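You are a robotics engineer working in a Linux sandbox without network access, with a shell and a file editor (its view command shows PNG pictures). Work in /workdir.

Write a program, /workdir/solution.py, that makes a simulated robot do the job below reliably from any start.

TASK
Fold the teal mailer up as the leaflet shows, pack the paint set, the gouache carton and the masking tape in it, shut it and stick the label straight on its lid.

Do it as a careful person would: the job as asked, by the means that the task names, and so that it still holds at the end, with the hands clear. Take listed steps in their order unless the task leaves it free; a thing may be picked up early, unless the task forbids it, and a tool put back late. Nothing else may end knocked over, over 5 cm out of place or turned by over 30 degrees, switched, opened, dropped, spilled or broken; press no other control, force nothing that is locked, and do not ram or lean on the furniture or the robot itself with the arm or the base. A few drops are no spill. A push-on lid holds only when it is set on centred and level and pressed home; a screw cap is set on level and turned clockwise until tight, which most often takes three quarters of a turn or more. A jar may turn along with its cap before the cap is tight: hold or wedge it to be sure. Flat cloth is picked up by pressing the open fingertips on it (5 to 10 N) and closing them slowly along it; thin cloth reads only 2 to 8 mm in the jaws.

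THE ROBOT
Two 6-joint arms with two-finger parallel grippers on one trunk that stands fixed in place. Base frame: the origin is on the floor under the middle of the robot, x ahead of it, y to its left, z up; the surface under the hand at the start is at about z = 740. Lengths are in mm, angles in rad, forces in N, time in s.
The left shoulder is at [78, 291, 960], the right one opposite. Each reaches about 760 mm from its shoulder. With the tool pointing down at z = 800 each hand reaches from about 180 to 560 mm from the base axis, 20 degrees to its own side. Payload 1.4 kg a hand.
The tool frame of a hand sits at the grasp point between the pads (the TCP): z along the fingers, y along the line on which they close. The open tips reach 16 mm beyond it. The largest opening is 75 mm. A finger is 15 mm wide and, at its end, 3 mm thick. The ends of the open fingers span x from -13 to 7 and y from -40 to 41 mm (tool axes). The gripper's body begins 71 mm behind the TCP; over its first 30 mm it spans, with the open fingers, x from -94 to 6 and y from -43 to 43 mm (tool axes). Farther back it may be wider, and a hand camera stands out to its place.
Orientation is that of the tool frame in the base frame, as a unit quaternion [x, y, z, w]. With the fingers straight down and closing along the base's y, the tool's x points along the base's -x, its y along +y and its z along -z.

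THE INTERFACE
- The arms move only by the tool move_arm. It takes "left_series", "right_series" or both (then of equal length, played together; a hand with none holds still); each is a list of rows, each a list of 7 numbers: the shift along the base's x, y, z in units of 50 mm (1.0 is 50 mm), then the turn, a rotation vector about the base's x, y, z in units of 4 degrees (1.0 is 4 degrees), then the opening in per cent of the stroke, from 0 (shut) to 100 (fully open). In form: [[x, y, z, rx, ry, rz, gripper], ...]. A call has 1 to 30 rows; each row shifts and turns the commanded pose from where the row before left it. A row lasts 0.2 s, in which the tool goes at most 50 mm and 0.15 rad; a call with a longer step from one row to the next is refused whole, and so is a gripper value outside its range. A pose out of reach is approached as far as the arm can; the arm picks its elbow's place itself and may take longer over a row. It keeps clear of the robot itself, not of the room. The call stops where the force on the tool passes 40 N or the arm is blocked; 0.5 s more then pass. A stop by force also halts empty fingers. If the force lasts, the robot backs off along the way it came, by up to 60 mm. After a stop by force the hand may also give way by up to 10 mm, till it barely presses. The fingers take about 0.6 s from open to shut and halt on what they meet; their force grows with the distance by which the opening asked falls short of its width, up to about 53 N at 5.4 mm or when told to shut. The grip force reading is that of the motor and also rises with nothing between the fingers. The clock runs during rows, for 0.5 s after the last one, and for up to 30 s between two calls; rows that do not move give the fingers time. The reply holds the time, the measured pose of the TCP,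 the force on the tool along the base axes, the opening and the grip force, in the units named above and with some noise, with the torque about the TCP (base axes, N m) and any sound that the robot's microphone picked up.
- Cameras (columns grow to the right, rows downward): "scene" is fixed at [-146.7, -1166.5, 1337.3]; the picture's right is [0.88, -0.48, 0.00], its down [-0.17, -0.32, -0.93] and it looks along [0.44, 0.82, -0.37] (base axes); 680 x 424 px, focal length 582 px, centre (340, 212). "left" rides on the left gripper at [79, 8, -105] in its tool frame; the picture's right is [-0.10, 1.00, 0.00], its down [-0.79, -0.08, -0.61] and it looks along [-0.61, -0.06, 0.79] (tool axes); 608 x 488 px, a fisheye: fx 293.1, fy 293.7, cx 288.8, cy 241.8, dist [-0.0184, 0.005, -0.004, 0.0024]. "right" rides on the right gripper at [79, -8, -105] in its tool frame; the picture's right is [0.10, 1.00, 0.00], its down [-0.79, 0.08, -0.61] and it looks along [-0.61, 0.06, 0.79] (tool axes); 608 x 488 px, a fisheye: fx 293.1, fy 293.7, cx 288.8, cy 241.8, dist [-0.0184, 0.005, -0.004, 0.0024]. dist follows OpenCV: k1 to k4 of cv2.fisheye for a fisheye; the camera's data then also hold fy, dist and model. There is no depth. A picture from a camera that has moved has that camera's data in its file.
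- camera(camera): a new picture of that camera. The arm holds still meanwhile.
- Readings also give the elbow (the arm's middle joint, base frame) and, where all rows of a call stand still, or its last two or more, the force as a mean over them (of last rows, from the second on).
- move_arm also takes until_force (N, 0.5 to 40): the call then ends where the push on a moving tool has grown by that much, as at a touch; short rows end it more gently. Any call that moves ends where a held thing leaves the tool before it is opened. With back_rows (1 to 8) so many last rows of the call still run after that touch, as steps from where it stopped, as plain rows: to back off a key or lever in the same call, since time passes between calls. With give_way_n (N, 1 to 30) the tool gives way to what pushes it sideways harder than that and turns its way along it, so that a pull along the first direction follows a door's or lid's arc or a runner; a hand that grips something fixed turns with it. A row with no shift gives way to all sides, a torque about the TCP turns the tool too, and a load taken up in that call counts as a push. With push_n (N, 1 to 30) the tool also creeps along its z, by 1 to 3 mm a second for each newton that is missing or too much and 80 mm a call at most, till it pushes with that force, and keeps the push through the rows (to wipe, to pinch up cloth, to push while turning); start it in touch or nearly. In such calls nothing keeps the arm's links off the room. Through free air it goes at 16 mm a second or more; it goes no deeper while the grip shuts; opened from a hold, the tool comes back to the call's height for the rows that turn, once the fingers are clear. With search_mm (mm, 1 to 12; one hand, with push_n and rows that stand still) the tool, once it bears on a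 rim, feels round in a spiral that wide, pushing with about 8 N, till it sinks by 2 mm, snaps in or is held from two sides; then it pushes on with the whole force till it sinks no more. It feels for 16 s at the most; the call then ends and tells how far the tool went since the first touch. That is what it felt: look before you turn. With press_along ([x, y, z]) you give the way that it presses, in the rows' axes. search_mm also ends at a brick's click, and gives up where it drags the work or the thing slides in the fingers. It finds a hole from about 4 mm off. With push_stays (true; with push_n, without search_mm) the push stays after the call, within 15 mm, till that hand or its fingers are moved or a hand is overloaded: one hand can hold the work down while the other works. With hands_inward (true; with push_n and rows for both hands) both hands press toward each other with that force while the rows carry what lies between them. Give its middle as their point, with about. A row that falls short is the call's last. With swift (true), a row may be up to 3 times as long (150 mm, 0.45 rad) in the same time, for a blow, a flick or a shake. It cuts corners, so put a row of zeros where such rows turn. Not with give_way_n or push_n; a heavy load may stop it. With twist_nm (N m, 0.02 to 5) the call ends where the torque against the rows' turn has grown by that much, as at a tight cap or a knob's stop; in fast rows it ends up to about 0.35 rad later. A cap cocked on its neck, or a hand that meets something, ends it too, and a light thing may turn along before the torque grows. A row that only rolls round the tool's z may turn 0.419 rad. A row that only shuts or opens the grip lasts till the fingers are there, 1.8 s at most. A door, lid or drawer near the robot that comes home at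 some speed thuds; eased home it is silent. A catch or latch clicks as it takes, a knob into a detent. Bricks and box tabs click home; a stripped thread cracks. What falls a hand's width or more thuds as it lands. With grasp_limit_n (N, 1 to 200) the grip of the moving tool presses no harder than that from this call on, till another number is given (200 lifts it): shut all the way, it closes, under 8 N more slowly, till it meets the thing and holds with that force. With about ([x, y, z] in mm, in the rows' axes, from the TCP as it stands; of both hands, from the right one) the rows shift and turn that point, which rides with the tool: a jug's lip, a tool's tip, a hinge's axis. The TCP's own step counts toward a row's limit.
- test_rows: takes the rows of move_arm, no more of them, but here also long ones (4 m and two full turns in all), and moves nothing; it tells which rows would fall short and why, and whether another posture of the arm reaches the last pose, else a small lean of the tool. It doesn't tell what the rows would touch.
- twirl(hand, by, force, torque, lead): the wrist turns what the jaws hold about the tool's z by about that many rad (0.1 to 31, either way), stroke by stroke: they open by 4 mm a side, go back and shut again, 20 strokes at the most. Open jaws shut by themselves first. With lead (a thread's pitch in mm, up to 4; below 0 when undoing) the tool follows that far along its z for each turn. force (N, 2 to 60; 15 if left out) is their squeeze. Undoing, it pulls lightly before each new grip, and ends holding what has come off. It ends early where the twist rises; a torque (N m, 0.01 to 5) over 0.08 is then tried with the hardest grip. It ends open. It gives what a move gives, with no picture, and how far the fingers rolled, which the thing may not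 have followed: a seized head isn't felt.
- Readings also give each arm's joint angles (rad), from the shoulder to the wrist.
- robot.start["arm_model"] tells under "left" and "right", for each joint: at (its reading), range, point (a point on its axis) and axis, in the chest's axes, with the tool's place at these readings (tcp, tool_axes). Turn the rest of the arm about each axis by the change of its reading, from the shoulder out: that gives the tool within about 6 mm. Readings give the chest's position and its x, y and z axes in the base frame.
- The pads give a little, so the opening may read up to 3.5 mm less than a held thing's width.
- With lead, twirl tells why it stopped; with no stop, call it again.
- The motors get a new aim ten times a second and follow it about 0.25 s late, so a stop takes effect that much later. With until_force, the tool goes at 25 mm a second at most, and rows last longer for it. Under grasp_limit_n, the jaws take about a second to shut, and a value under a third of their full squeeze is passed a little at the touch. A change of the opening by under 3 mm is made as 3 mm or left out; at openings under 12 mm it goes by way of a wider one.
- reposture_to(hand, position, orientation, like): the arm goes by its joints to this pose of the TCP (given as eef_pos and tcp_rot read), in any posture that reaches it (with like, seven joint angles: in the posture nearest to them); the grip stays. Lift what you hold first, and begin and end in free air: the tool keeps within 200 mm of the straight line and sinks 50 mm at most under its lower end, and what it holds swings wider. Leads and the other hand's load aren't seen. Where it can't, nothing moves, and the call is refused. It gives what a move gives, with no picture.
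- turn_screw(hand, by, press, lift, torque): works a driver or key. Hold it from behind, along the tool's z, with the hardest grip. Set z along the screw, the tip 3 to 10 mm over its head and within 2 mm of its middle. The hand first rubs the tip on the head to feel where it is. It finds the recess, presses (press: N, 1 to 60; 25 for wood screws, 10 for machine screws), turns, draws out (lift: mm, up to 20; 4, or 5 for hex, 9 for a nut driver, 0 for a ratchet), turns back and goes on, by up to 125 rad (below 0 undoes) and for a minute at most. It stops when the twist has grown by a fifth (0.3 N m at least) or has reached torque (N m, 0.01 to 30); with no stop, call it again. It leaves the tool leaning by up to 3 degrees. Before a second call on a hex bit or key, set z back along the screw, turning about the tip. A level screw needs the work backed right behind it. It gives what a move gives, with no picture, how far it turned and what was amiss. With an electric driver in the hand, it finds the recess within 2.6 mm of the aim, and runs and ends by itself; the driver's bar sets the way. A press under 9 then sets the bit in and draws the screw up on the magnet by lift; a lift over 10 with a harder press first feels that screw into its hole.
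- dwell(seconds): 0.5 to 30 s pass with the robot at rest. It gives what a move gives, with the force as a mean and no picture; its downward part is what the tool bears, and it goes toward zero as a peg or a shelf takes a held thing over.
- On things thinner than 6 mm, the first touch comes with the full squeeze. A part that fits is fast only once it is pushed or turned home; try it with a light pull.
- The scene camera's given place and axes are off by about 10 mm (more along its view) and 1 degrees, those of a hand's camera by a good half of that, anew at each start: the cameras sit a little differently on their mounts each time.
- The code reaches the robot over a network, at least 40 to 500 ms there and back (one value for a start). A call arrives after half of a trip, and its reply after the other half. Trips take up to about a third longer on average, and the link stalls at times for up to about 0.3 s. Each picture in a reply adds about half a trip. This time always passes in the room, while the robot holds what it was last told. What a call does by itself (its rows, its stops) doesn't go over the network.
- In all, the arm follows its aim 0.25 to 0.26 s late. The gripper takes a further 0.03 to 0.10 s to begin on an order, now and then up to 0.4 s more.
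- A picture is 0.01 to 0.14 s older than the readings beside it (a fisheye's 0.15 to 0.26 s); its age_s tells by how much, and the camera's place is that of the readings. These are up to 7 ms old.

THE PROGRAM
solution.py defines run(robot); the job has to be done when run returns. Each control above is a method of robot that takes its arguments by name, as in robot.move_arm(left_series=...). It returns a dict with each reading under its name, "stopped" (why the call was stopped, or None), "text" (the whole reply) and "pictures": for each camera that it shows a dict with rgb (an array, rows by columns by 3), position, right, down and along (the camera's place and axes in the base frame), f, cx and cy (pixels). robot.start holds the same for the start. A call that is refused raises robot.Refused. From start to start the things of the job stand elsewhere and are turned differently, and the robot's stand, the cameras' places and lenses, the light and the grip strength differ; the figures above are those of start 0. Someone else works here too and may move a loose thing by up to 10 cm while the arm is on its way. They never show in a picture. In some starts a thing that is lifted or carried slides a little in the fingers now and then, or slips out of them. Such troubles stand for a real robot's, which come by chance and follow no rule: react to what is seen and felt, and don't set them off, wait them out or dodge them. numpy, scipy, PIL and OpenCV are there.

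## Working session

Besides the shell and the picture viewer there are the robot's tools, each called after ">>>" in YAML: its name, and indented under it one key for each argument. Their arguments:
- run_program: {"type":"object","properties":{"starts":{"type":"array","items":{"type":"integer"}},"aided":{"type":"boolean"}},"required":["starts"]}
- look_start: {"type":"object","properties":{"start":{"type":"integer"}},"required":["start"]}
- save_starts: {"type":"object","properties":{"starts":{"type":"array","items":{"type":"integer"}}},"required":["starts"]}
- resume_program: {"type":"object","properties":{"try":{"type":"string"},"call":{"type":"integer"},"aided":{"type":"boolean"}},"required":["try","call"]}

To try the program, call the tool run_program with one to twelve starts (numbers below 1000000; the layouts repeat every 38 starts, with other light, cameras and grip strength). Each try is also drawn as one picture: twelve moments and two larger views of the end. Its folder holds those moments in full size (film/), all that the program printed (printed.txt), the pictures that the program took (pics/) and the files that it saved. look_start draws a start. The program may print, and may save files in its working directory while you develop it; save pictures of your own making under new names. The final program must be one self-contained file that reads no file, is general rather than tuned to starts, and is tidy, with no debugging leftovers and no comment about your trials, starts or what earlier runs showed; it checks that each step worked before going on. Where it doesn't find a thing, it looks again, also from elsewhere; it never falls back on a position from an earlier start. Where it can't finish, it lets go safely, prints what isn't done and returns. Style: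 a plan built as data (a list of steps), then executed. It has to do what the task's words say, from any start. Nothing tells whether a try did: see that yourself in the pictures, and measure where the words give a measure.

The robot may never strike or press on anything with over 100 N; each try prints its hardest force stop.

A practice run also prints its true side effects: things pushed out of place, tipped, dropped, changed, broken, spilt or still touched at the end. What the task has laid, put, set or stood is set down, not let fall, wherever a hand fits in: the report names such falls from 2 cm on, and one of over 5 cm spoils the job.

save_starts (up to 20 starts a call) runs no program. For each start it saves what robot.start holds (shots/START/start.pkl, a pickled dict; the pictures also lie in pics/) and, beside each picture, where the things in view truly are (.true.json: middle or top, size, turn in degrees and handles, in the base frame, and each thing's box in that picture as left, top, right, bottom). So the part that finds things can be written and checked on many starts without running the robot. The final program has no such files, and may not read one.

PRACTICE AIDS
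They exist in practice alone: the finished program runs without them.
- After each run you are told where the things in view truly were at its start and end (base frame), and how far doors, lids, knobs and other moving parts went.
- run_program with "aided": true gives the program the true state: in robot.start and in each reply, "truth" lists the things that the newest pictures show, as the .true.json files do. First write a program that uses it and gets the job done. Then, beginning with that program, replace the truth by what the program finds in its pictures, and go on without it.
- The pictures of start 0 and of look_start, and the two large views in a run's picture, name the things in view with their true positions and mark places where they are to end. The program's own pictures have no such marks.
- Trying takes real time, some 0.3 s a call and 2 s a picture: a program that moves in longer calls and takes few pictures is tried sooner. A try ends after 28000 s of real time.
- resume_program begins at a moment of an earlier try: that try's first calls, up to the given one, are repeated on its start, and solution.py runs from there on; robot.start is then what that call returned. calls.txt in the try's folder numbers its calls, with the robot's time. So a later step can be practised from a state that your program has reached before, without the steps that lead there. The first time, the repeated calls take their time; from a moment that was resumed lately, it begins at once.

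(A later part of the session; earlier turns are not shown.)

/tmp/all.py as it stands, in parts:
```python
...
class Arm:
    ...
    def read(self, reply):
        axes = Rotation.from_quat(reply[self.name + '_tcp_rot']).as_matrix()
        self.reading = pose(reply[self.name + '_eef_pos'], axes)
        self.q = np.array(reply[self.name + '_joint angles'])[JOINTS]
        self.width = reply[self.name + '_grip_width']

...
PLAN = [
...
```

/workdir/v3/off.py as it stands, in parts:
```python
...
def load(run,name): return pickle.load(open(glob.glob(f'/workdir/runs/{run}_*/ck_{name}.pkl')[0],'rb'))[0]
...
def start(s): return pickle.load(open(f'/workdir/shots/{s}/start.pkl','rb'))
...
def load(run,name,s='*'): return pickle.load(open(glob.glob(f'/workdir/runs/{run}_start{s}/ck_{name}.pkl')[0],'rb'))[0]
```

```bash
        if frame is not None:
            def brightness(frame):
                return np.median(picture.sample(picture.project(apply(frame, area(-45, 45, 50, 95)))[None]))

            frame = min(thing.alike(frame), key=brightness)
            if brightness(frame) > 0.6 * picture.sample(picture.project(frame[:3, 3])[None, None]).max() + 25:
                frame = None
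    if frame is not None:
        thing.frame = frame
    return frame is not None


def search(job, arm, things, least=0):
    """Looks from one lookout after another till it has seen these things; gives the pictures."""
    pictures, missing, arm.grip = [], set(things), 0
    for T in lookouts(arm):
        job.rig.cross(arm, T) if not pictures else job.rig.travel(arm, [T])
        pictures.append(job.rig.look(arm))
        missing -= {thing for thing in things if spy(job, thing, pictures[-1])}
        if not missing and len(pictures) >= least:
            return pictures
    raise Trouble('not to be seen: ' + ', '.join(thing.name for thing in missing))


def look_round(job):
    """Maps the table, finds the goods and the label, and chooses the mailer's stations."""
    rig, goods = job.rig, list(job.goods.values())
    pictures = search(job, rig.right, [job.label], 3)
    job.park(rig.right)
    pictures += search(job, rig.left, goods, 3)
    loose = [job.mailer.points()] + [apply(thing.frame, block(*thing.size + 30)) for thing in goods]
    job.room = Room(pictures, loose, apply(job.label.frame, FEEDER))
    job.stations = {name: job.room.station(*needs) for name, needs in
                    (('sideways', SIDEWAYS), ('facing', FACING), ('closing', CLOSING))}
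    sideways, facing, _ = job.stations.values()
    disc = block(430, 430, 0, 215)
    job.work_area = Clearance(covered_by(
        np.r_[apply(sideways, np.r_[RIM, disc, area(-40, 50, 260, 315)]), apply(facing, np.r_[disc, area(-255, 0, -60, 90)])]))
E
cat > e2.py <<'E'


# ---------------------------------------------------------------- handling the goods

GRIP_HEIGHT = 7.0
PACKING_GRIPS = [(tilt, 0) for tilt in (12, 20, 28)]
MOVING_GRIPS = [(tilt, roll) for tilt in (0, 12, 28, 40) for roll in (0, -10, 10)]


def grip_pose(frame, grip, up=0):
    """The tool pose that takes a thing across its width; a grip is a tilt along the thing and a roll across it."""
    R = turn(X, grip[1]) @ aim(0, grip[0], 180)
    return frame @ pose(Z * (GRIP_HEIGHT + up + abs(grip[1]) / 3) - R @ TIP, R)


def best_grip(job, thing, frame, grips):
    """How good the best grip on a thing at a frame is, the frame in which it is taken, and the grip."""
    others = Clearance(covered_by(*[apply(other.frame, other.points) for other in job.goods.values() if other is not thing]))
    fingers = np.array([(x, side * (thing.size[1] / 2 + 16), 0) for x in (-8, 22) for side in SIDES])

    def merit(frame, grip):
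        poses = [grip_pose(frame, grip, up) for up in (0, 60)]
        room = min(others(apply(frame, fingers)).min(), job.room.clear(apply(poses[0], area(-94, 0, -43, 43) - 72 * Z)).min() + 25)
        return min(job.rig.left.leeway(*poses), 0.4) - (grip[0] + 2 * abs(grip[1])) / 200 + min(room, 0) / 40

    return max(((merit(F, grip), F, grip) for F in thing.alike(frame) for grip in grips), key=lambda option: option[0])


def pick(job, thing, grips):
    """Takes up one of the goods with the left hand; gives the grip."""
    rig, arm = job.rig, job.rig.left
    for _ in range(4):
        _, frame, grip = best_grip(job, thing, thing.frame, grips)
        arm.grip = OPEN
        rig.cross(arm, grip_pose(frame, grip, 60), 140)
        if not spy(job, thing, rig.look(arm)):
            search(job, arm, [thing])
        seen = min(thing.alike(thing.frame), key=lambda F: norm(difference(F, frame)[1]))
        if agree(seen, frame, 15, 16) and arm.goal()[2, 3] < TABLE + 120:
            break
    else:
        raise Trouble(f'the {thing.name} does not stay in place')
    hand = Hand(rig, arm, Place(seen))
    p, R = hand.local(grip_pose(seen, grip))
    opening = min(thing.size[1] + 24, OPEN)
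    hand.move((p + Z * 28, R, ZERO, opening), step=15, rest=1)
    hand.move((p, R), step=8, rest=1)
    hand.move((p, R), grip=0, rest=7, grasp_limit_n=thing.squeeze)
    if not -7 < arm.width - thing.size[1] < 4:
        raise Trouble(f'the jaws shut to {arm.width:.0f} mm on the {thing.name}')
    arm.holding = True
    hand.move((p + Z * 50, R))
    return grip


def put(job, thing, frame, grip, over, gap):
    """Sets the thing in the left hand down at a frame, and opens the jaws by a gap."""
    arm = job.rig.left
    hand = Hand(job.rig, arm, Place(frame))
    p, R = hand.local(grip_pose(frame, grip))
    hand.go(p + Z * over, R, back=0)
    hand.move((p + Z * 12, R), step=12, rest=1)
    hand.move((p, R, -Z), step=4, rest=1)
    arm.holding, thing.frame = False, frame
    hand.move((p, R), grip=min(arm.width + gap, OPEN), rest=5)
    hand.move((p + Z * over, R), step=12)


def in_the_way(job):
    """The goods that lie where the mailer is to be folded, or that cannot be gripped for packing, the nearest first."""
    goods = [thing for thing in job.goods.values() if job.work_area(apply(thing.frame, thing.points)).min() < 0
             or best_grip(job, thing, thing.frame, PACKING_GRIPS)[0] < 0.02]
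    return sorted(goods, key=lambda thing: norm(thing.frame[:3, 3] - shoulder(job.rig.left)))


def set_aside(job):
    """Moves the nearest of the goods that are in the way to a free place."""
    arm, thing = job.rig.left, in_the_way(job)[0]
    grip = pick(job, thing, MOVING_GRIPS)
    others = Clearance(covered_by(job.mailer.points(), *[
        apply(other.frame, other.points) for other in job.goods.values() if other is not thing]))

    def crowding(frame):
        body, fingers = (apply(frame, block(*thing.size + [0, more, 0])) for more in (0, 50))
        r = norm(frame[:3, 3] - shoulder(arm))
        lack = [10 - job.work_area(body).min(), 25 - job.room.clear(fingers).min(), 15 - others(fingers).min(),
                70 - job.room.clear(apply(frame, [X * 60])).min(), max(job.room.edge + 25, 215) - body[:, 0].min(), r - 470, 230 - r]
        return 10 * np.maximum(lack, 0).sum() + abs(frame[1, 3] - 380) + abs(r - 350) / 2

    frames = [on_table(x, y, heading([x, y] - shoulder(arm)[:2]) + more)
              for x in range(260, 561, 20) for y in range(200, 601, 20) for more in (-30, 0, 30)]
    frame = next(F for F in sorted(frames, key=crowding)
                 if arm.leeway(*[grip_pose(F, g) for g in (grip, PACKING_GRIPS[0])]) > 0.15)
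    put(job, thing, frame, grip, 55, 16)
    arm.grip = OPEN
    if not spy(job, thing, job.rig.look(arm)):
        search(job, arm, [thing])


# ---------------------------------------------------------------- folding

FRONT_EARS, BACK_EARS = ([(name, side) for side in SIDES] for name in ('front ear', 'back ear'))
LID = ['back', 'lid', 'flap']


def is_at(job, station):
    """Looks whether the mailer lies at a station."""
    mailer = job.mailer
    arm = job.rig.left if station == 'sideways' and mailer.frame[1, 3] > 20 else job.rig.right
    job.stand_by(job.rig.arms[arm is job.rig.left])
    job.sight(arm, *LID * (station != 'sideways'))
    return agree(mailer.frame, job.stations[station], 18, 4)


def carry_blank(job):
    """Slides the blank a stretch of its way, between two fingertips that stand in opposite nooks of its outline."""
    rig, start = job.rig, job.mailer.frame
    goods = Clearance(covered_by(*[apply(thing.frame, thing.points) for thing in job.goods.values()]))
    pair, frames = route(rig.arms, job.room, goods, start, job.stations['sideways'])
    seats, end = pair[:, 0], frames[-1]
    inward = np.outer(SIDES, unit(seats[1] - seats[0]))

    def ways(*stops):
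        return {arm: [(standing(arm, apply(F, seat + out * off + Z * z)), F[:3, :3] @ d * squeeze - 2 * Z * (z == 0), 0)
                      for F, off, z, squeeze in stops] for arm, (seat, out), d in zip(rig.arms, pair, inward)}

    for arm, ((T, _, _),) in ways((start, 16, 40, 0)).items():
        arm.point, arm.grip = TIP, 0
        rig.cross(arm, T, 110)
    rig.move(ways((start, 16, 10, 0), (start, 16, 0, 0)), step=10, rest=1)
    rig.move(ways((start, 0, 0, 3.5)), step=6, rest=1)
    rig.move(ways(*[(F, 0, 0, 3.5) for F in frames]), step=15, rest=1)
    aimed = end
    for _ in range(3):
        tips, wanted = np.array([apply(arm.now(), TIP) for arm in rig.arms]), apply(end, seats)
        spin = turn(Z, wrap(heading(wanted[1] - wanted[0]) - heading(tips[1] - tips[0])))
        error = shifted(about(tips.mean(0), spin), (wanted - tips).mean(0) * [1, 1, 0])
        if not 4 < norm(apply(error, tips) - tips, axis=1).max() < 40:
            break
        aimed = error @ aimed
        rig.move(ways((aimed, 0, 0, 3.5)), step=10, rest=1)
    rig.move(ways((end, 0, 0, 0), (end, 16, 2, 0), (end, 16, 50, 0)), step=15)
    job.mailer.frame = end


def arc(crease, out, angle, r):
    """A point r from a crease on the outer face of a panel at this angle, the face's normal and the way up the panel."""
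    up = bearing(out) * cos(angle) + Z * sin(angle)
    normal = Z * cos(angle) - bearing(out) * sin(angle)
    return np.r_[crease, BOARD / 2] + up * r - normal * BOARD / 2, normal, up


def pad(R, out, opening):
    """The end of the pad of the finger that lies toward a bearing."""
    return TIP + Y * np.sign(R[:, 1] @ bearing(out)) * opening / 2


def prise(hand, crease, out, width, R, push, top):
    """Presses a pad against a flat panel's cut edge and takes it up by friction, so that a gap stays under it."""
    edge, _, n = arc(crease, out, 0, width)
    hand.work_with(pad(R, out, 45))
    hand.go(edge + n * 10 + Z * 10, R, 60, grip=45)
    hand.move((edge + n * 9, R, -3 * Z), (edge, R, -3 * n - 3 * Z), (edge, R, -push * n - 3 * Z), step=4, rest=1)
    hand.work_with(hand.point + R.T @ (edge - hand.tip()))
    stayed = hand.stroke([(*arc(crease, out, angle, width), R) for angle in np.linspace(0, top, 6)[1:]], push / 6, push / 2, push)
    p = hand.tip()
    hand.move((p, R), (p + n * 25 + Z * 2, R), (p + n * 50 - Z * 15 * (width > 100), R))
    if not stayed:
        raise Trouble('the pad slid off the edge')


def front_stands(job):
    job.sight(job.rig.right, 'front', *FRONT_EARS)
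    return job.mailer.angles['front'] > 74


def raise_front(job):
    """The left hand holds the base down; the right one gets under the front wall and folds it far over."""
    (hand, holder), angles, crease = job.hands(1), job.mailer.angles, (-26, -56.5)

    def axes(angle):
        return aim(90, np.interp(angle, [90, 150], [28, 45]), 180)

    holder.press((-26, 18, BOARD), aim(270, 50, 180), (0, -5, -25))
    if angles['front'] < 8:
        prise(hand, crease, 270, 54.5, aim(90, 9, 180), 14, 28)
    R = axes(0)
    hand.work_with(pad(R, 270, 20))
    hand.go(np.array([-26, -121, 12]), R, 30, back=0, grip=20)
    hand.move(([-26, -121, 2], R, -3 * Z), ([-26, -107, 2], R, 5 * Y - 2 * Z), step=4, rest=1)
    hand.stroke([(*arc(crease, 270, angle, r), axes(angle)) for angle, r in (
        (15, 49), (30, 47), (45, 44), (65, 42), (85, 42), (105, 42), (122, 42), (136, 42), (146, 43), (155, 44), (163, 45))], 3, 18)
    hand.move(*[(arc(crease, 270, angle, 44)[0], axes(angle)) for angle in (150, 120, 95, 75)], ([-26, -100, 80], R), step=12)
    holder.withdraw(60)
    job.park(holder.arm)
    angles.update(dict.fromkeys(FRONT_EARS, -40), front=87)


def back_stands(job):
    job.sight(job.rig.right, *LID, 'front')
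    return job.mailer.angles['back'] > 62


def raise_back(job):
    """The right hand holds the base down; the left one lifts flap, lid and back wall, and folds the wall far over."""
    (holder, hand), angles, crease = job.hands(1), job.mailer.angles, (0, 56.5)

    def axes(angle):
        return aim(270, np.interp(angle, [55, 120], [72, 40]), 180)

    holder.press((0, -21, BOARD), aim(90, 11, 180), (0, 2, -20))
    if angles['back'] < 24:
        R = aim(270, 35, 180)
        if spot('flap', angles, 46, 0)[0][2] < 12:
            prise(hand, (0, 95), 90, 172.5, aim(270, 14, 180), 5, 38)
        hand.work_with(pad(R, 90, 40))
        hand.go(np.array([0, 280, 10]), R, 60, grip=40)
        hand.move(([0, 280, 5], R), ([0, 250, 5], R), step=5, rest=1)
        if hand.tip()[1] > 259:
            raise Trouble('the finger does not get under the flap')
        hand.move(*[(p, R, n) for p, n, _ in (arc(crease, 90, angle, r) for angle, r in (
            (5, 192), (15, 190), (30, 188), (45, 186), (60, 186), (75, 186), (88, 186)))], step=25, rest=5)
        hand.move(*[(arc(crease, 90, angle, r)[0], R) for angle, r in ((65, 190), (45, 195), (42, 250))], step=25)
    hand.work_with(TIP)
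    hand.go(np.array([0, 290, 70]), axes(50), back=0, grip=0)
    hand.move(([0, 140, 28], axes(50)), (arc(crease, 90, 45, 46)[0], axes(50)), step=15)
    hand.stroke([(*arc(crease, 90, angle, 47), axes(angle)) for angle in (60, 75, 90, 105, 115, 125, 133, 140)], 3, 14)
    hand.wait(6)
    hand.move(*[(arc(crease, 90, angle, 44)[0], axes(angle)) for angle in (140, 120, 90, 65)],
              ([0, 150, 50], axes(55)), ([0, 260, 70], axes(55)), step=12)
    holder.withdraw(110)
    job.park(hand.arm)
    angles.update(back=77, lid=-14, flap=0)


def hold_front(job, hand, over=110):
    """Pinches the front wall with the hand that comes from -x."""
    hand.pinch((-35, -56.5, 32), aim(0, 25, 180), 36, (0.8, 4.5), over)
    job.mailer.angles['front'] = 90


def leave_front(job, hand):
    p, R = hand.goal()
    hand.move((p, R), step=8)
    hand.move((p, R), grip=36, rest=3)
    hand.move((p + [-25, 0, 60], R), (p + [-110, 0, 70], R))
    job.stand_by(hand.arm)


def turn_to_face(job):
    """Turns the mailer by its front wall till that wall faces the robot."""
    _, hand = job.hands(1)
    job.park(job.rig.right)
    hold_front(job, hand, 260)
    hand.shove(job.stations['facing'])
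    leave_front(job, hand)


def ears_in(job, side):
    ears = [('front ear', side), ('back ear', side)]
    job.sight(job.hands(side)[0].arm, *LID, 'front', *ears)
    return all(job.mailer.angles[ear] > 78 for ear in ears)


def fold_ear(job, hand, side, wall):
    angles, name, end = job.mailer.angles, wall + ' ear', 1 if wall == 'back' else -1
    first = min(angles[name, side], 50)

    def at(angle, force=0):
        p, n, _ = spot((name, 1), {**angles, (name, 1): angle}, 36, end * 84)
        if wall == 'back':
            R = lean(np.interp(angle, [30, 160], [45, 25]), np.interp(angle, [60, 140], [30, 42]))
        else:
            R = lean(25, np.interp(angle, [-50, 40, 100, 155], [5, 18, 18, 0]))
        return p - n * np.interp(angle - first, [0, 60], [14, 6]), R, n * force

    p, R, _ = at(first - 20)
    hand.work_with(TIP)
    hand.go(p + ([40, 0, 0] if wall == 'back' else [0, -12, 0]), R, 110, back=0, grip=0)
    hand.move((p, R), *[at(angle, np.interp(angle, [0, 170], [1, 3])) for angle in np.linspace(first, 172, 8)],
              step=10, rest=12 if wall == 'back' else 2)
    p, R, _ = at(135)
    hand.move(at(172), at(135), (p + [10, 0, 45], R), step=12)
    angles[name, side] = 90


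def fold_ears(job, side):
    """The far hand holds the front wall upright; the near one strokes both ears of its side in."""
    hand, holder = job.hands(side)
    hold_front(job, holder)
    holder.push(-15 * Z)
    job.sight(hand.arm, *LID)
    for wall in 'front', 'back':
        if job.mailer.angles[wall + ' ear', side] <= 78:
            fold_ear(job, hand, side, wall)
    job.stand_by(hand.arm)
    leave_front(job, holder)


def side_wall(side):
    return [(name, side) for name in ('outer', 'top', 'inner')]


def wall_rolled(job, side):
    angles = job.mailer.angles
    job.sight(job.hands(side)[0].arm, *LID, *side_wall(side))
    outer, top, inner = (angles[name] for name in side_wall(side))
    return outer > 82 and outer + top + inner > 250


def hold_back_ear(job, hand):
    """Takes the back ear and pulls it down, which stands the back wall upright and pins the mailer."""
    angles = job.mailer.angles

    def at(angle, force=0):
        p = spot(('back ear', 1), {'back': angle, ('back ear', 1): 90}, 31, 71.5)[0]
        return p * [0, 1, 1] + 90 * X, lean(0, np.interp(angle, [60, 90], [15, 33])), -force * Z

    p, R, _ = at(angles['back'])
    hand.work_with(TIP)
    hand.go(p + 4 * X, R, 110, back=50, grip=46)
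    hand.move((p, R), grip=0, rest=7, grasp_limit_n=8)
    hand.move(at(angles['back'], 1), at((angles['back'] + 90) / 2, 4), at(92, 7), step=4, rest=1)
    hand.push(-7 * Z, rest=3, grasp_limit_n=200)
    if not 0.8 < hand.arm.width < 5:
        raise Trouble('the back ear is not in the jaws')
    hand.push(-14 * Z)
    angles['back'] = 90


def hold_side(hand, p=(90, -5, 28), R=lean(0, 25), force=12):
    """Pinches a finished side wall and presses it down."""
    hand.pinch(p, R, 38, (6.5, 13), back=50)
    hand.push(-force * Z)


def roll_wall(job, side):
    """The far hand tips the mailer so that the near one gets under the side panel, raises it and rolls it over."""
    (hand, holder), angles = job.hands(side), job.mailer.angles
    anchor, _ = job.hands(-side)
    if angles['outer', -side] > 80:
        hold_side(anchor)
    else:
        job.sight(anchor.arm, *LID)
        hold_back_ear(job, anchor)
    job.sight(hand.arm, 'lid', 'flap')

    def scoop(outer, top, inner, tilt, force):
        edge, n, _ = spot(('inner', 1), dict(zip(side_wall(1), (outer, top, inner))), 53, -5)
        slope = max(outer + top + inner, 99 - tilt)
        along = np.array([cos(slope), 0, sin(slope)])
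        return edge - 20 * along - 3 * np.cross(along, Y), lean(tilt, 25), n * force

    def fork(x, z, opening, tilt, inward, down):
        return np.array([x, -5, z]) + opening / 2 * np.array([cos(tilt), 0, -sin(tilt)]), lean(tilt, 28), -inward * X - down * Z, opening

    (p, R), tipped, low = holder.goal(), about(-93 * X, turn(Y, -5)), lean(42, 25)
    holder.move((apply(tipped, p), tipped[:3, :3] @ R, -6 * Z), step=8, rest=2)
    hand.work_with(TIP)
    hand.go(np.array([222, -5, 16]), low, 110, back=20, grip=0)
    hand.move(([222, -5, 11], low), ([196, -5, 10], low), step=5, rest=1)
    job.rig.move({**holder.way((p, R, -14 * Z)), **hand.way(scoop(10, 6, 4, 42, 0.7))}, step=6, rest=2)
    hand.move(*[scoop(*stop) for stop in (
        (22, 11, 6, 44, 1.2), (38, 15, 8, 46, 1.5), (55, 18, 8, 46, 1.5), (72, 20, 8, 44, 2), (88, 22, 9, 42, 2))], step=7, rest=2)
    clicks, R = job.rig.clicks, lean(0, 28)
    for stop in ((70, 80, 45, 36, 2, 1), (58, 68, 53, 32, 2.5, 2), (52, 58, 48, 24, 3, 3), (53, 45, 43, 14, 3, 4),
                 (57, 33, 38, 6, 3, 4), (63, 22, 32, 2, 3, 4), (68, 13, 30, 0, 2, 3)):
        hand.move(fork(*stop), step=5, rest=1)
    hand.move(([90, -5, 13], R, -2 * Z), grip=0, rest=5, grasp_limit_n=200)
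    hand.move(([88, -5, 13], R), grip=36, rest=2)
    hand.withdraw(70)
    hand.move(([90, -5, 72], R), grip=0, rest=3)
    hand.move(([90, -5, 62], R, -2 * Z), ([90, -5, 62], R, -8 * Z), rest=2)
    hand.move(([90, -5, 62], R), ([90, -15, 78], R))
    job.stand_by(hand.arm)
    holder.let_go(34, 70)
    job.stand_by(holder.arm)
    angles.update(zip(side_wall(side), (90, 84, 96)), back=90, front=90)
    angles['front ear', side] = angles['back ear', side] = 90


def move_tray(job):
    """Slides the tray by a side wall to where it is to be packed and shut."""
    hand, _ = job.hands(1)
    hold_side(hand, force=1)
    hand.shove(job.stations['closing'])
    hand.let_go(38, 60)


def on_flap(angles, lid, flap):
    """The pinch on the tuck flap, for the hand that comes from -x, with the lid and the flap at these angles."""
    p, n, _ = spot('flap', {**angles, 'lid': lid, 'flap': flap}, 18, -30)
    return p + n * BOARD / 2, turn(X, angles['back'] + lid + flap - 90) @ aim(0, 25, 180)


def hold_flap(job, hand):
    """Pinches the tuck flap from above and stands the lid nearly upright."""
    angles = job.mailer.angles
    hand.pinch(*on_flap(angles, angles['lid'], angles['flap']), 60, (0.8, 4.5), 260, 50)
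    angles.update(lid=80 - angles['back'], flap=10)
    hand.move(on_flap(angles, angles['lid'], 10), step=8, rest=1)


def wing_in(job, side):
    job.sight(job.hands(side)[0].arm, 'lid', 'flap', ('wing', side))
    return job.mailer.angles['wing', side] > 82


def fold_wing(job, side):
    """The far hand holds the lid by its flap; the near one strokes the wing far over."""
    (hand, holder), angles = job.hands(side), job.mailer.angles

    def at(angle):
        p, n, up = spot(('wing', 1), {**angles, ('wing', 1): angle}, 35, 177.7)
        R = lean(np.interp(angle, [30, 160], [40, 28]), np.interp(angle, [20, 140], [15, 42]))
        return p - n * np.interp(angle, [0, 60, 130, 170], [10, 4, 4, 0]), n, up, R

    hold_flap(job, holder)
    holder.push(-12 * spot('lid', angles, 50, 0)[2])
    job.sight(hand.arm, 'lid', 'flap')
    p, n, _, R = at(0)
    hand.work_with(TIP)
    hand.go(p - n * 12 + 40 * X, R, 150, back=0, grip=0)
    hand.move((p - n * 12, R))
    hand.stroke([at(angle) for angle in (10, 35, 60, 85, 110, 130, 150, 172)], 2, 5)
    p, _, _, R = at(85)
    hand.move(*[at(angle)[::3] for angle in (172, 150, 120, 85)], (p + [50, -10, 20], R), step=12)
    job.stand_by(hand.arm)
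    holder.let_go(40, 60)
    job.stand_by(holder.arm)
    angles.update({('wing', side): 93, 'lid': -5, 'flap': 2})


def flap_folded(job):
    job.sight(job.rig.right, 'lid', 'flap')
    return job.mailer.angles['flap'] > 78


def fold_flap(job):
    """The left hand holds the tray; the right one lays the lid back and folds the flap far over."""
    (holder, hand), angles = job.hands(-1), job.mailer.angles
    hold_side(holder, (90, -33, 40), lean(6, 31), 8)
    hold_flap(job, hand)
    hand.move(*[on_flap(angles, *bends) for bends in ((-20, 45), (-40, 85), (-55, 115), (-65, 135), (-70, 150))], step=12)
    hand.wait(10)
    hand.move(on_flap(angles, -55, 115), on_flap(angles, -40, 90), step=12, rest=1)
    hand.let_go(40, 70)
    job.stand_by(hand.arm)
    holder.let_go(36, 50)
    job.stand_by(holder.arm)
    angles.update(lid=-37, flap=88)
E
cat > e3.py <<'E'


# ---------------------------------------------------------------- packing and shutting

PLACES = {'gouache carton': (0, 6), 'paint set': (-29, -11), 'masking tape': (41, -12)}


def in_tray(job, thing):
    """The frame of one of the goods within the mailer's, if it lies there."""
    frame = inv(job.mailer.frame) @ thing.frame
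    return frame if (np.abs(frame[:2, 3]) < [85, 56]).all() else None


def is_packed(job, name):
    """Looks whether one of the goods lies in the tray, clear of where the wings come down."""
    thing = job.goods[name]
    job.park(job.rig.right)
    picture = job.sight(job.rig.left, 'lid', 'flap')
    if in_tray(job, thing) is None:
        return False
    if not spy(job, thing, picture):
        search(job, job.rig.left, [thing])
    frame = in_tray(job, thing)
    return frame is not None and np.abs(apply(frame, thing.points)[:, 0]).max() < 78


def pack(job, name):
    """Sets one of the goods in the tray; the carton is then pushed up to the back wall."""
    thing, (_, hand) = job.goods[name], job.hands(1)
    grip = pick(job, thing, PACKING_GRIPS)
    R, porch = aim(0, grip[0], 180), np.array([-230, -20, 110])
    hand.work_with(TIP)
    hand.go(porch, R, 110, back=0)
    put(job, thing, job.mailer.frame @ pose([*PLACES[name], BOARD]), grip, 78, 7)
    if name == 'gouache carton':
        R = turn(X, 12) @ aim(0, 12, 180)
        hand.go(np.array([0, -24, 80]), R, back=0, grip=0)
        hand.move(([0, -24, 12], R), step=12)
        hand.move(([0, 22, 12], R), step=5, rest=2)
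        hand.move(([0, -22, 14], R), ([0, -22, 90], R), step=12)
    hand.go(porch, R, back=0)


def is_shut(job):
    job.sight(job.rig.right, 'lid', 'flap')
    return job.mailer.angles['lid'] > 86


def on_lid(angle, r=None, force=0):
    """A fingertip on the lid's outer face, for the hand that comes from -x."""
    r = r or np.interp(angle, [-35, 0, 60], [101, 94, 70])
    p, n, _ = spot('lid', {'back': 90, 'lid': angle}, r, np.interp(angle, [-30, 30], [-30, -20]))
    R = turn(X, np.interp(angle, [-30, 20], [12, 0])) @ aim(0, np.interp(angle, [-30, 60], [42, 38]), 180)
    return p - n * np.interp(angle, [-35, 0, 50, 80], [13, 7, 3, 0]), R, n * force


def shut_lid(job):
    """The right hand brings the lid down while the left one tucks the flap in behind the front wall."""
    (_, hand), (_, helper), angles = job.hands(-1), job.hands(1), job.mailer.angles
    first, R = angles['lid'], turn(X, 35) @ aim(0, 30, 180)

    def tucking(lid, flap, r):
        p, n, _ = spot('flap', {'back': 90, 'lid': lid, 'flap': flap}, r, 10)
        return {hand: on_lid(lid, 70, 1), helper: (p - 3 * n, R, n)}

    job.stand_by(helper.arm)
    p, axes, _ = on_lid(first)
    hand.go(p + 14 * Y, axes, 200, back=70, grip=0)
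    helper.go(np.array([10, -72, 42]), R, 110, grip=0)
    helper.move(([10, -62, 42], R), step=5, rest=1)
    hand.move(*[on_lid(angle, force=1) for angle in np.linspace(first, max(first, 40), 7)], step=12)
    together([{hand: on_lid(angle, 70, 1)} for angle in (48, 56)])
    hand.wait(2)
    helper.move(([10, -80, 46], R), ([10, -80, 100], R), step=10)
    together([tucking(*stop) for stop in ((58, min(angles['flap'], 90), 30), (60, 106, 30), (65, 110, 29), (70, 108, 26), (75, 104, 20))])
    helper.move((helper.goal()[0] + [0, -25, 8], R))
    helper.withdraw(50)
    for force, seconds in (3, 0.4), (7, 0.4), (12, 4):
        hand.move(on_lid(90, 80, force), step=4, rest=round(seconds * 5))
    hand.move(*[on_lid(angle, 80) for angle in (90, 80, 65, 50)], step=6)
    hand.withdraw(60)
    job.stand_by(helper.arm)
    angles.update(lid=90, flap=92)


# ---------------------------------------------------------------- the label

LID_TOP = 58.5


def on_tab(bend, slant, side):
    """The pinch on one corner of the label's free end, bent up by an angle; also the way along that corner."""
    along = turn(X, -bend) @ Y
    z = bearing(90 + slant)
    x = side * np.cross(Z, z)
    return np.array([side * 26, -11, 0]) - 12 * along, turn(X, -bend) @ np.c_[x, np.cross(z, x), z], along


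def best_pinch(job):
    """The bend, the slant and the corner (1 right, -1 left) that suit the right arm at the feeder and at the lid."""
    def merit(bend, slant, side):
        poses = []
        for frame, angle, twist in (job.label.frame, bend, 12), (shifted(job.mailer.frame, Z * LID_TOP), 33, 0):
            p, R, along = on_tab(angle, slant, side)
            hand = Hand(job.rig, job.rig.right, Place(frame))
            poses += [hand.pose(p - along * back, turn(along, -side * twist) @ R) for back in (0, 30)]
        nearest = min(apply(T, [[88, 0, -115], [-94, 0, -85], [-44, 0, -190]])[:, 0].min() for T in poses)
        return min(job.rig.right.leeway(*poses), 0.25) + min(nearest - 200, 0) / 200 - bend / 250 - abs(slant - 30) / 800 + side / 15

    options = [(bend, slant, 1) for bend in (28, 36, 44) for slant in (0, 10, 20, 35, 45)] + [(36, -20, -1), (36, -8, -1)]
    return max(options, key=lambda option: merit(*option))


def peel_label(job):
    """Pinches one corner of the label and twists it till the label comes off; gives the slant and the corner."""
    rig, arm, label = job.rig, job.rig.right, job.label
    arm.grip = 0
    rig.cross(arm, pose(label.frame[:3, 3] + [35, -55, 105], aim(0, 0, 180)), 200)
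    if not spy(job, label, rig.look(arm)):
        search(job, arm, [label])
    (bend, slant, side), hand = best_pinch(job), Hand(rig, arm, Place(label.frame))
    p, R, along = on_tab(bend, slant, side)
    hand.go(p - along * 35, turn(along, -side * 9) @ R, 110, back=0, grip=44)
    for twist in 9, 13, 17, 21:
        twisted = turn(along, -side * twist) @ R
        hand.move((p, twisted), step=8, rest=2)
        hand.move((p, twisted), grip=0, rest=6, grasp_limit_n=200)
        before = hand.tip()[2]
        hand.move((p, twisted, 3 * Z), rest=2)
        if hand.tip()[2] > before + 7:
            hand.move((p + 60 * Z, R), step=8, rest=1)
            return slant, side
        hand.move((p, twisted), rest=1)
        hand.move((p, twisted), grip=20, rest=3)
    raise Trouble('the label does not come off')


def is_labelled(job):
    """Looks whether the label is on the lid."""
    picture = job.sight(job.rig.left)
    frame = find_thing(picture, job.label, LID_TOP, lambda x, y: norm(job.mailer.frame[:2, 3] - [x, y]) < 50)
    return frame is not None


def stick_label(job):
    """The right hand lays the label on the lid; the left one looks, holds the lid and presses the label on."""
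    rig, (_, helper), bend = job.rig, job.hands(1), 33
    slant, side = peel_label(job)
    lid = shifted(job.mailer.frame, Z * LID_TOP)
    hand = Hand(rig, rig.right, Place(lid))
    pinch, R, _ = on_tab(bend, slant, side)
    upright = aim(0, 35, 180)

    def at(slope, up=0):
        return pinch + [0, 44 * (1 - cos(slope)), 44 * sin(slope) + up], R

    def press(x, y):
        helper.move(([x, y, 72], upright), step=15)
        helper.move(([x, y, 60], upright, -Z), ([x, y, 60], upright, -5 * Z), step=4, rest=2)

    def lift():
        p, _ = helper.goal()
        helper.move((p, upright), (p + 14 * Z, upright), step=8)

    hand.go(*at(bend, 22), 130, back=0)
    helper.go(np.array([-62, 10, 75]), upright, 150, back=0, grip=0)
    press(-62, 10)
    rig.look(rig.left)
    hand.move(*[at(*stop) for stop in ((bend, 12), (bend, 4), (bend, 0), (bend * 0.66,), (bend * 0.4,))], step=3, rest=1)
    lift()
    press(-22 * side, 15)
    p, _ = hand.goal()
    hand.move((p + 4 * Z, R), grip=10, rest=4)
    hand.move((p + 4 * Z - 48 * R[:, 2], R), step=4)
    hand.withdraw(30)
    job.park(hand.arm)
    for x, y in (26, 20), (0, 0), (26, -20), (-26, -20):
        lift()
        press(x, y)
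    lift()


# ---------------------------------------------------------------- the plan

Step = namedtuple('Step', 'words done act args tries', defaults=((), 3))

PLAN = [
    Step('calibrate the arms', lambda job: job.calibrated, calibrate, tries=2),
    Step('look round', lambda job: job.room is not None, look_round, tries=2),
    Step('set the goods out of the way', lambda job: not in_the_way(job), set_aside, tries=7),
    Step('lay the blank sideways', lambda job: is_at(job, 'sideways'), carry_blank, tries=8),
    Step('raise the front wall', front_stands, raise_front),
    Step('raise the back wall', back_stands, raise_back),
    Step('turn the mailer to face the robot', lambda job: is_at(job, 'facing'), turn_to_face),
    Step('fold the right ears in', ears_in, fold_ears, [1]),
    Step('fold the left ears in', ears_in, fold_ears, [-1]),
    Step('raise and roll the right wall', wall_rolled, roll_wall, [1]),
    Step('raise and roll the left wall', wall_rolled, roll_wall, [-1]),
    Step('bring the tray to the middle', lambda job: is_at(job, 'closing'), move_tray),
    Step('fold the right wing', wing_in, fold_wing, [1]),
    Step('fold the left wing', wing_in, fold_wing, [-1]),
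    Step('fold the tuck flap', flap_folded, fold_flap),
    *[Step(f'pack the {name}', is_packed, pack, [name], 5) for name in PLACES],
    Step('shut the lid', is_shut, shut_lid, tries=4),
    Step('stick the label on', is_labelled, stick_label, tries=2),
]


def carry_out(job, step):
    """Acts till a step is seen to be done, or its tries are used up."""
    for tries_left in range(step.tries, -1, -1):
        try:
            if step.done(job, *step.args):
                return True
            if tries_left:
                step.act(job, *step.args)
        except (Trouble, job.rig.robot.Refused) as trouble:
            print(f'{step.words}: {trouble}')
            job.let_go()
    return False


def run(robot):
    job = Job(robot)
    for k, step in enumerate(PLAN):
        if not carry_out(job, step):
            print('Not done:', '; '.join(step.words for step in PLAN[k:]))
            break
    job.let_go()
E
python3 - <<'E'
s=open('c1.py').read(); s=s.replace("import re\n","import re\nfrom collections import namedtuple\n"); open('c1.py','w').write(s)
s=open('c4.py').read()
s=s.replace('''    def add(self, arm''','''    def count(self, arm):
        return sum(view[0] is arm for view in self.views)

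    def add(self, arm''').replace("SURVEY_VIEWS = [\n    ((0, 0, 180), (-70, 0, 170)),","SURVEY_VIEWS = [\n    ((0, 0, 180), (-60, -30, 250)), ((0, 0, 180), (-70, 0, 170)),").replace("((0, 0, 180), (-120, -30, 120)), ((40","((0, 0, 180), (-120, -30, 120)),\n    ((40").replace("(0, 0, 110)),\n    ((70, 40, 150), (-20, 20, 110)), ((0, 15, 110), (-20, 30, 110)), ((-70, 35, 200), (-30, 0, 110)),\n    ((0, 20, 260), (-20, -30, 110)), ((50, 45, 290), (-10, 0, 110)), ((0, 30","(0, 0, 110)), ((70, 40, 150), (-20, 20, 110)), ((0, 15, 110), (-20, 30, 110)),\n    ((-70, 35, 200), (-30, 0, 110)), ((0, 20, 260), (-20, -30, 110)), ((50, 45, 290), (-10, 0, 110)),\n    ((0, 30")
open('c4.py','w').write(s)
E
sed -n 1,16p c4.py; sed -n '/^def experiment/,$p' /workdir/runs/126_start33/solution.py
```

```text
# ---------------------------------------------------------------- calibration

FIT_SPREAD = np.array([1.5, 2, 2, 4, 3, 3, 30, 30, 30, 0.5, 1, 0.5, 4, 4, 4, 1.5, 1.5, 1.5])

# Views of the blank: the hand's aim, then its place outward, inward and up from the blank's middle.
SURVEY_VIEWS = [
    ((0, 0, 180), (-60, -30, 250)), ((0, 0, 180), (-70, 0, 170)), ((0, 0, 180), (-120, -30, 120)),
    ((40, 35, 220), (0, 0, 110)), ((70, 40, 150), (-20, 20, 110)), ((0, 15, 110), (-20, 30, 110)),
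    ((-70, 35, 200), (-30, 0, 110)), ((0, 20, 260), (-20, -30, 110)), ((50, 45, 290), (-10, 0, 110)),
    ((0, 30, 180), (30, 0, 100)),
]


class Survey:
    """Fits the kinematics of both arms to views of the blank, which may have been moved between them."""

def experiment(robot):
    j=begin(robot); rig=j.rig; j.calibrate(); j.gauge=j.mailer.frame@inv(true_frame()) if SPY.F else np.eye(4); ck('cal')
    say('gauge',j.gauge[:2,3],round(yaw_of(j.gauge),1),'views',len(j.survey.views),'frames',len(j.survey.frames),'rms',np.sqrt(np.mean(j.survey.misfit(np.concatenate([a.fit for a in rig.arms]+[np.zeros(3*len(j.survey.frames))]))**2)).round(2))
    j.park(rig.right)
    for arm in rig.arms:
        for x,y,tilt in ((400,130,22),(380,380,22),(270,330,5)):
            rig.travel(arm,[pose([x,arm.side*y,TABLE+290],aim(0,tilt,180))]); rig.look(arm)
    ck('seen')
```

```bash
cd /workdir/v3; wc -l [cde][0-9].py; cat [cde][0-9].py > /tmp/all.py; python3 -m pyflakes /tmp/all.py 2>/dev/null | head; python3 -c "exec(open('/tmp/all.py').read()); print(len(PLAN))"; sed -n 16,60p c4.py; python3 - <<'E'
import pickle
s=pickle.load(open('/workdir/shots/11/start.pkl','rb')); print(s.keys())
import json
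print([t for t in json.load(open('/workdir/shots/11/pics/000_scene.true.json'))['things'] if t['name'] in('teal mailer','label','teal mailer lid','paint set')])
E
```

```text
  164 c1.py
  334 c2.py
  248 c3.py
   51 c4.py
   85 d1.py
  128 d2.py
  144 e1.py
  451 e2.py
  229 e3.py
 1834 total
20

    def __init__(self, rig):
        self.arms, self.views, self.frames = rig.arms, [], []
        self.first = [(arm.q, arm.reading[:3, 3]) for arm in self.arms]

    def count(self, arm):
        return sum(view[0] is arm for view in self.views)

    def add(self, arm, camera, frame, moved):
        """Takes in a view; camera is its pose in the blank's frame. Gives the blank's frame."""
        if moved or not self.frames:
            self.frames.append(frame)
        self.views.append((arm, arm.loaded(), camera, len(self.frames) - 1, arm.target + arm.trim - arm.q))
        x = np.concatenate([arm.fit for arm in self.arms] + [np.zeros(3 * len(self.frames))])
        self.frames = self.adopt(least_squares(self.misfit, x, loss='soft_l1', f_scale=2, max_nfev=12).x)
        return self.frames[-1]

    def adopt(self, x):
        for arm, fit in zip(self.arms, x[:36].reshape(2, 18)):
            arm.adopt(fit)
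        return [nudged(F, [a, b, 0, 0, 0, c]) for F, (a, b, c) in zip(self.frames, x[36:].reshape(-1, 3))]

    def misfit(self, x):
        frames, out = self.adopt(x), [x[:36] / np.tile(FIT_SPREAD, 2), x[36:] / 100]
        for arm, q, camera, k, _ in self.views:
            d, w = difference(arm.actual(q)[0], frames[k] @ camera @ inv(arm.mount))
            out += [d / 0.8, w * 330]
        out += [(arm.actual(q)[0][:3, 3] - p) / 10 for arm, (q, p) in zip(self.arms, self.first)]
        return np.concatenate(out)

    def trim(self, arm):
        """Makes up for the steady part of the joints' lag behind their commands."""
        views = [view for view in self.views if view[0] is arm][1:]
        jacobians = [arm.actual(view[1])[1] * np.repeat([1, 100], 3)[:, None] for view in views]
        normal = sum(J.T @ J for J in jacobians) + 100 ** 2 * np.eye(6)
        arm.trim = np.linalg.solve(normal, sum(J.T @ J @ view[4] for J, view in zip(jacobians, views)))
dict_keys(['stopped', 'text', 'time', 'left_eef_pos', 'left_tcp_rot', 'left_force', 'left_ft_torque', 'left_grip_width', 'left_grip_force', 'left_joint angles', 'left_elbow', 'right_eef_pos', 'right_tcp_rot', 'right_force', 'right_ft_torque', 'right_grip_width', 'right_grip_force', 'right_joint angles', 'right_elbow', 'chest position', 'chest axes', 'pictures', 'arm_model'])
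[{'name': 'teal mailer', 'centre': [424.0, 25.0, 741.0], 'size': [186.0, 113.0, 3.0], 'yaw': -67.0, 'tilt': 0, 'foot_top_z': [740.0, 743.0], 'box': [366, 234, 423, 275]}, {'name': 'paint set', 'centre': [518.0, 330.0, 750.0], 'size': [72.0, 54.0, 21.0], 'yaw': 20.0, 'tilt': 0, 'foot_top_z': [740.0, 761.0], 'box': [263, 277, 303, 302]}, {'name': 'label', 'centre': [473.0, -305.0, 815.0], 'size': [80.0, 66.0, 0.0], 'yaw': -85.0, 'tilt': 0, 'foot_top_z': [815.0, 816.0], 'box': [427, 176, 458, 189]}]
```

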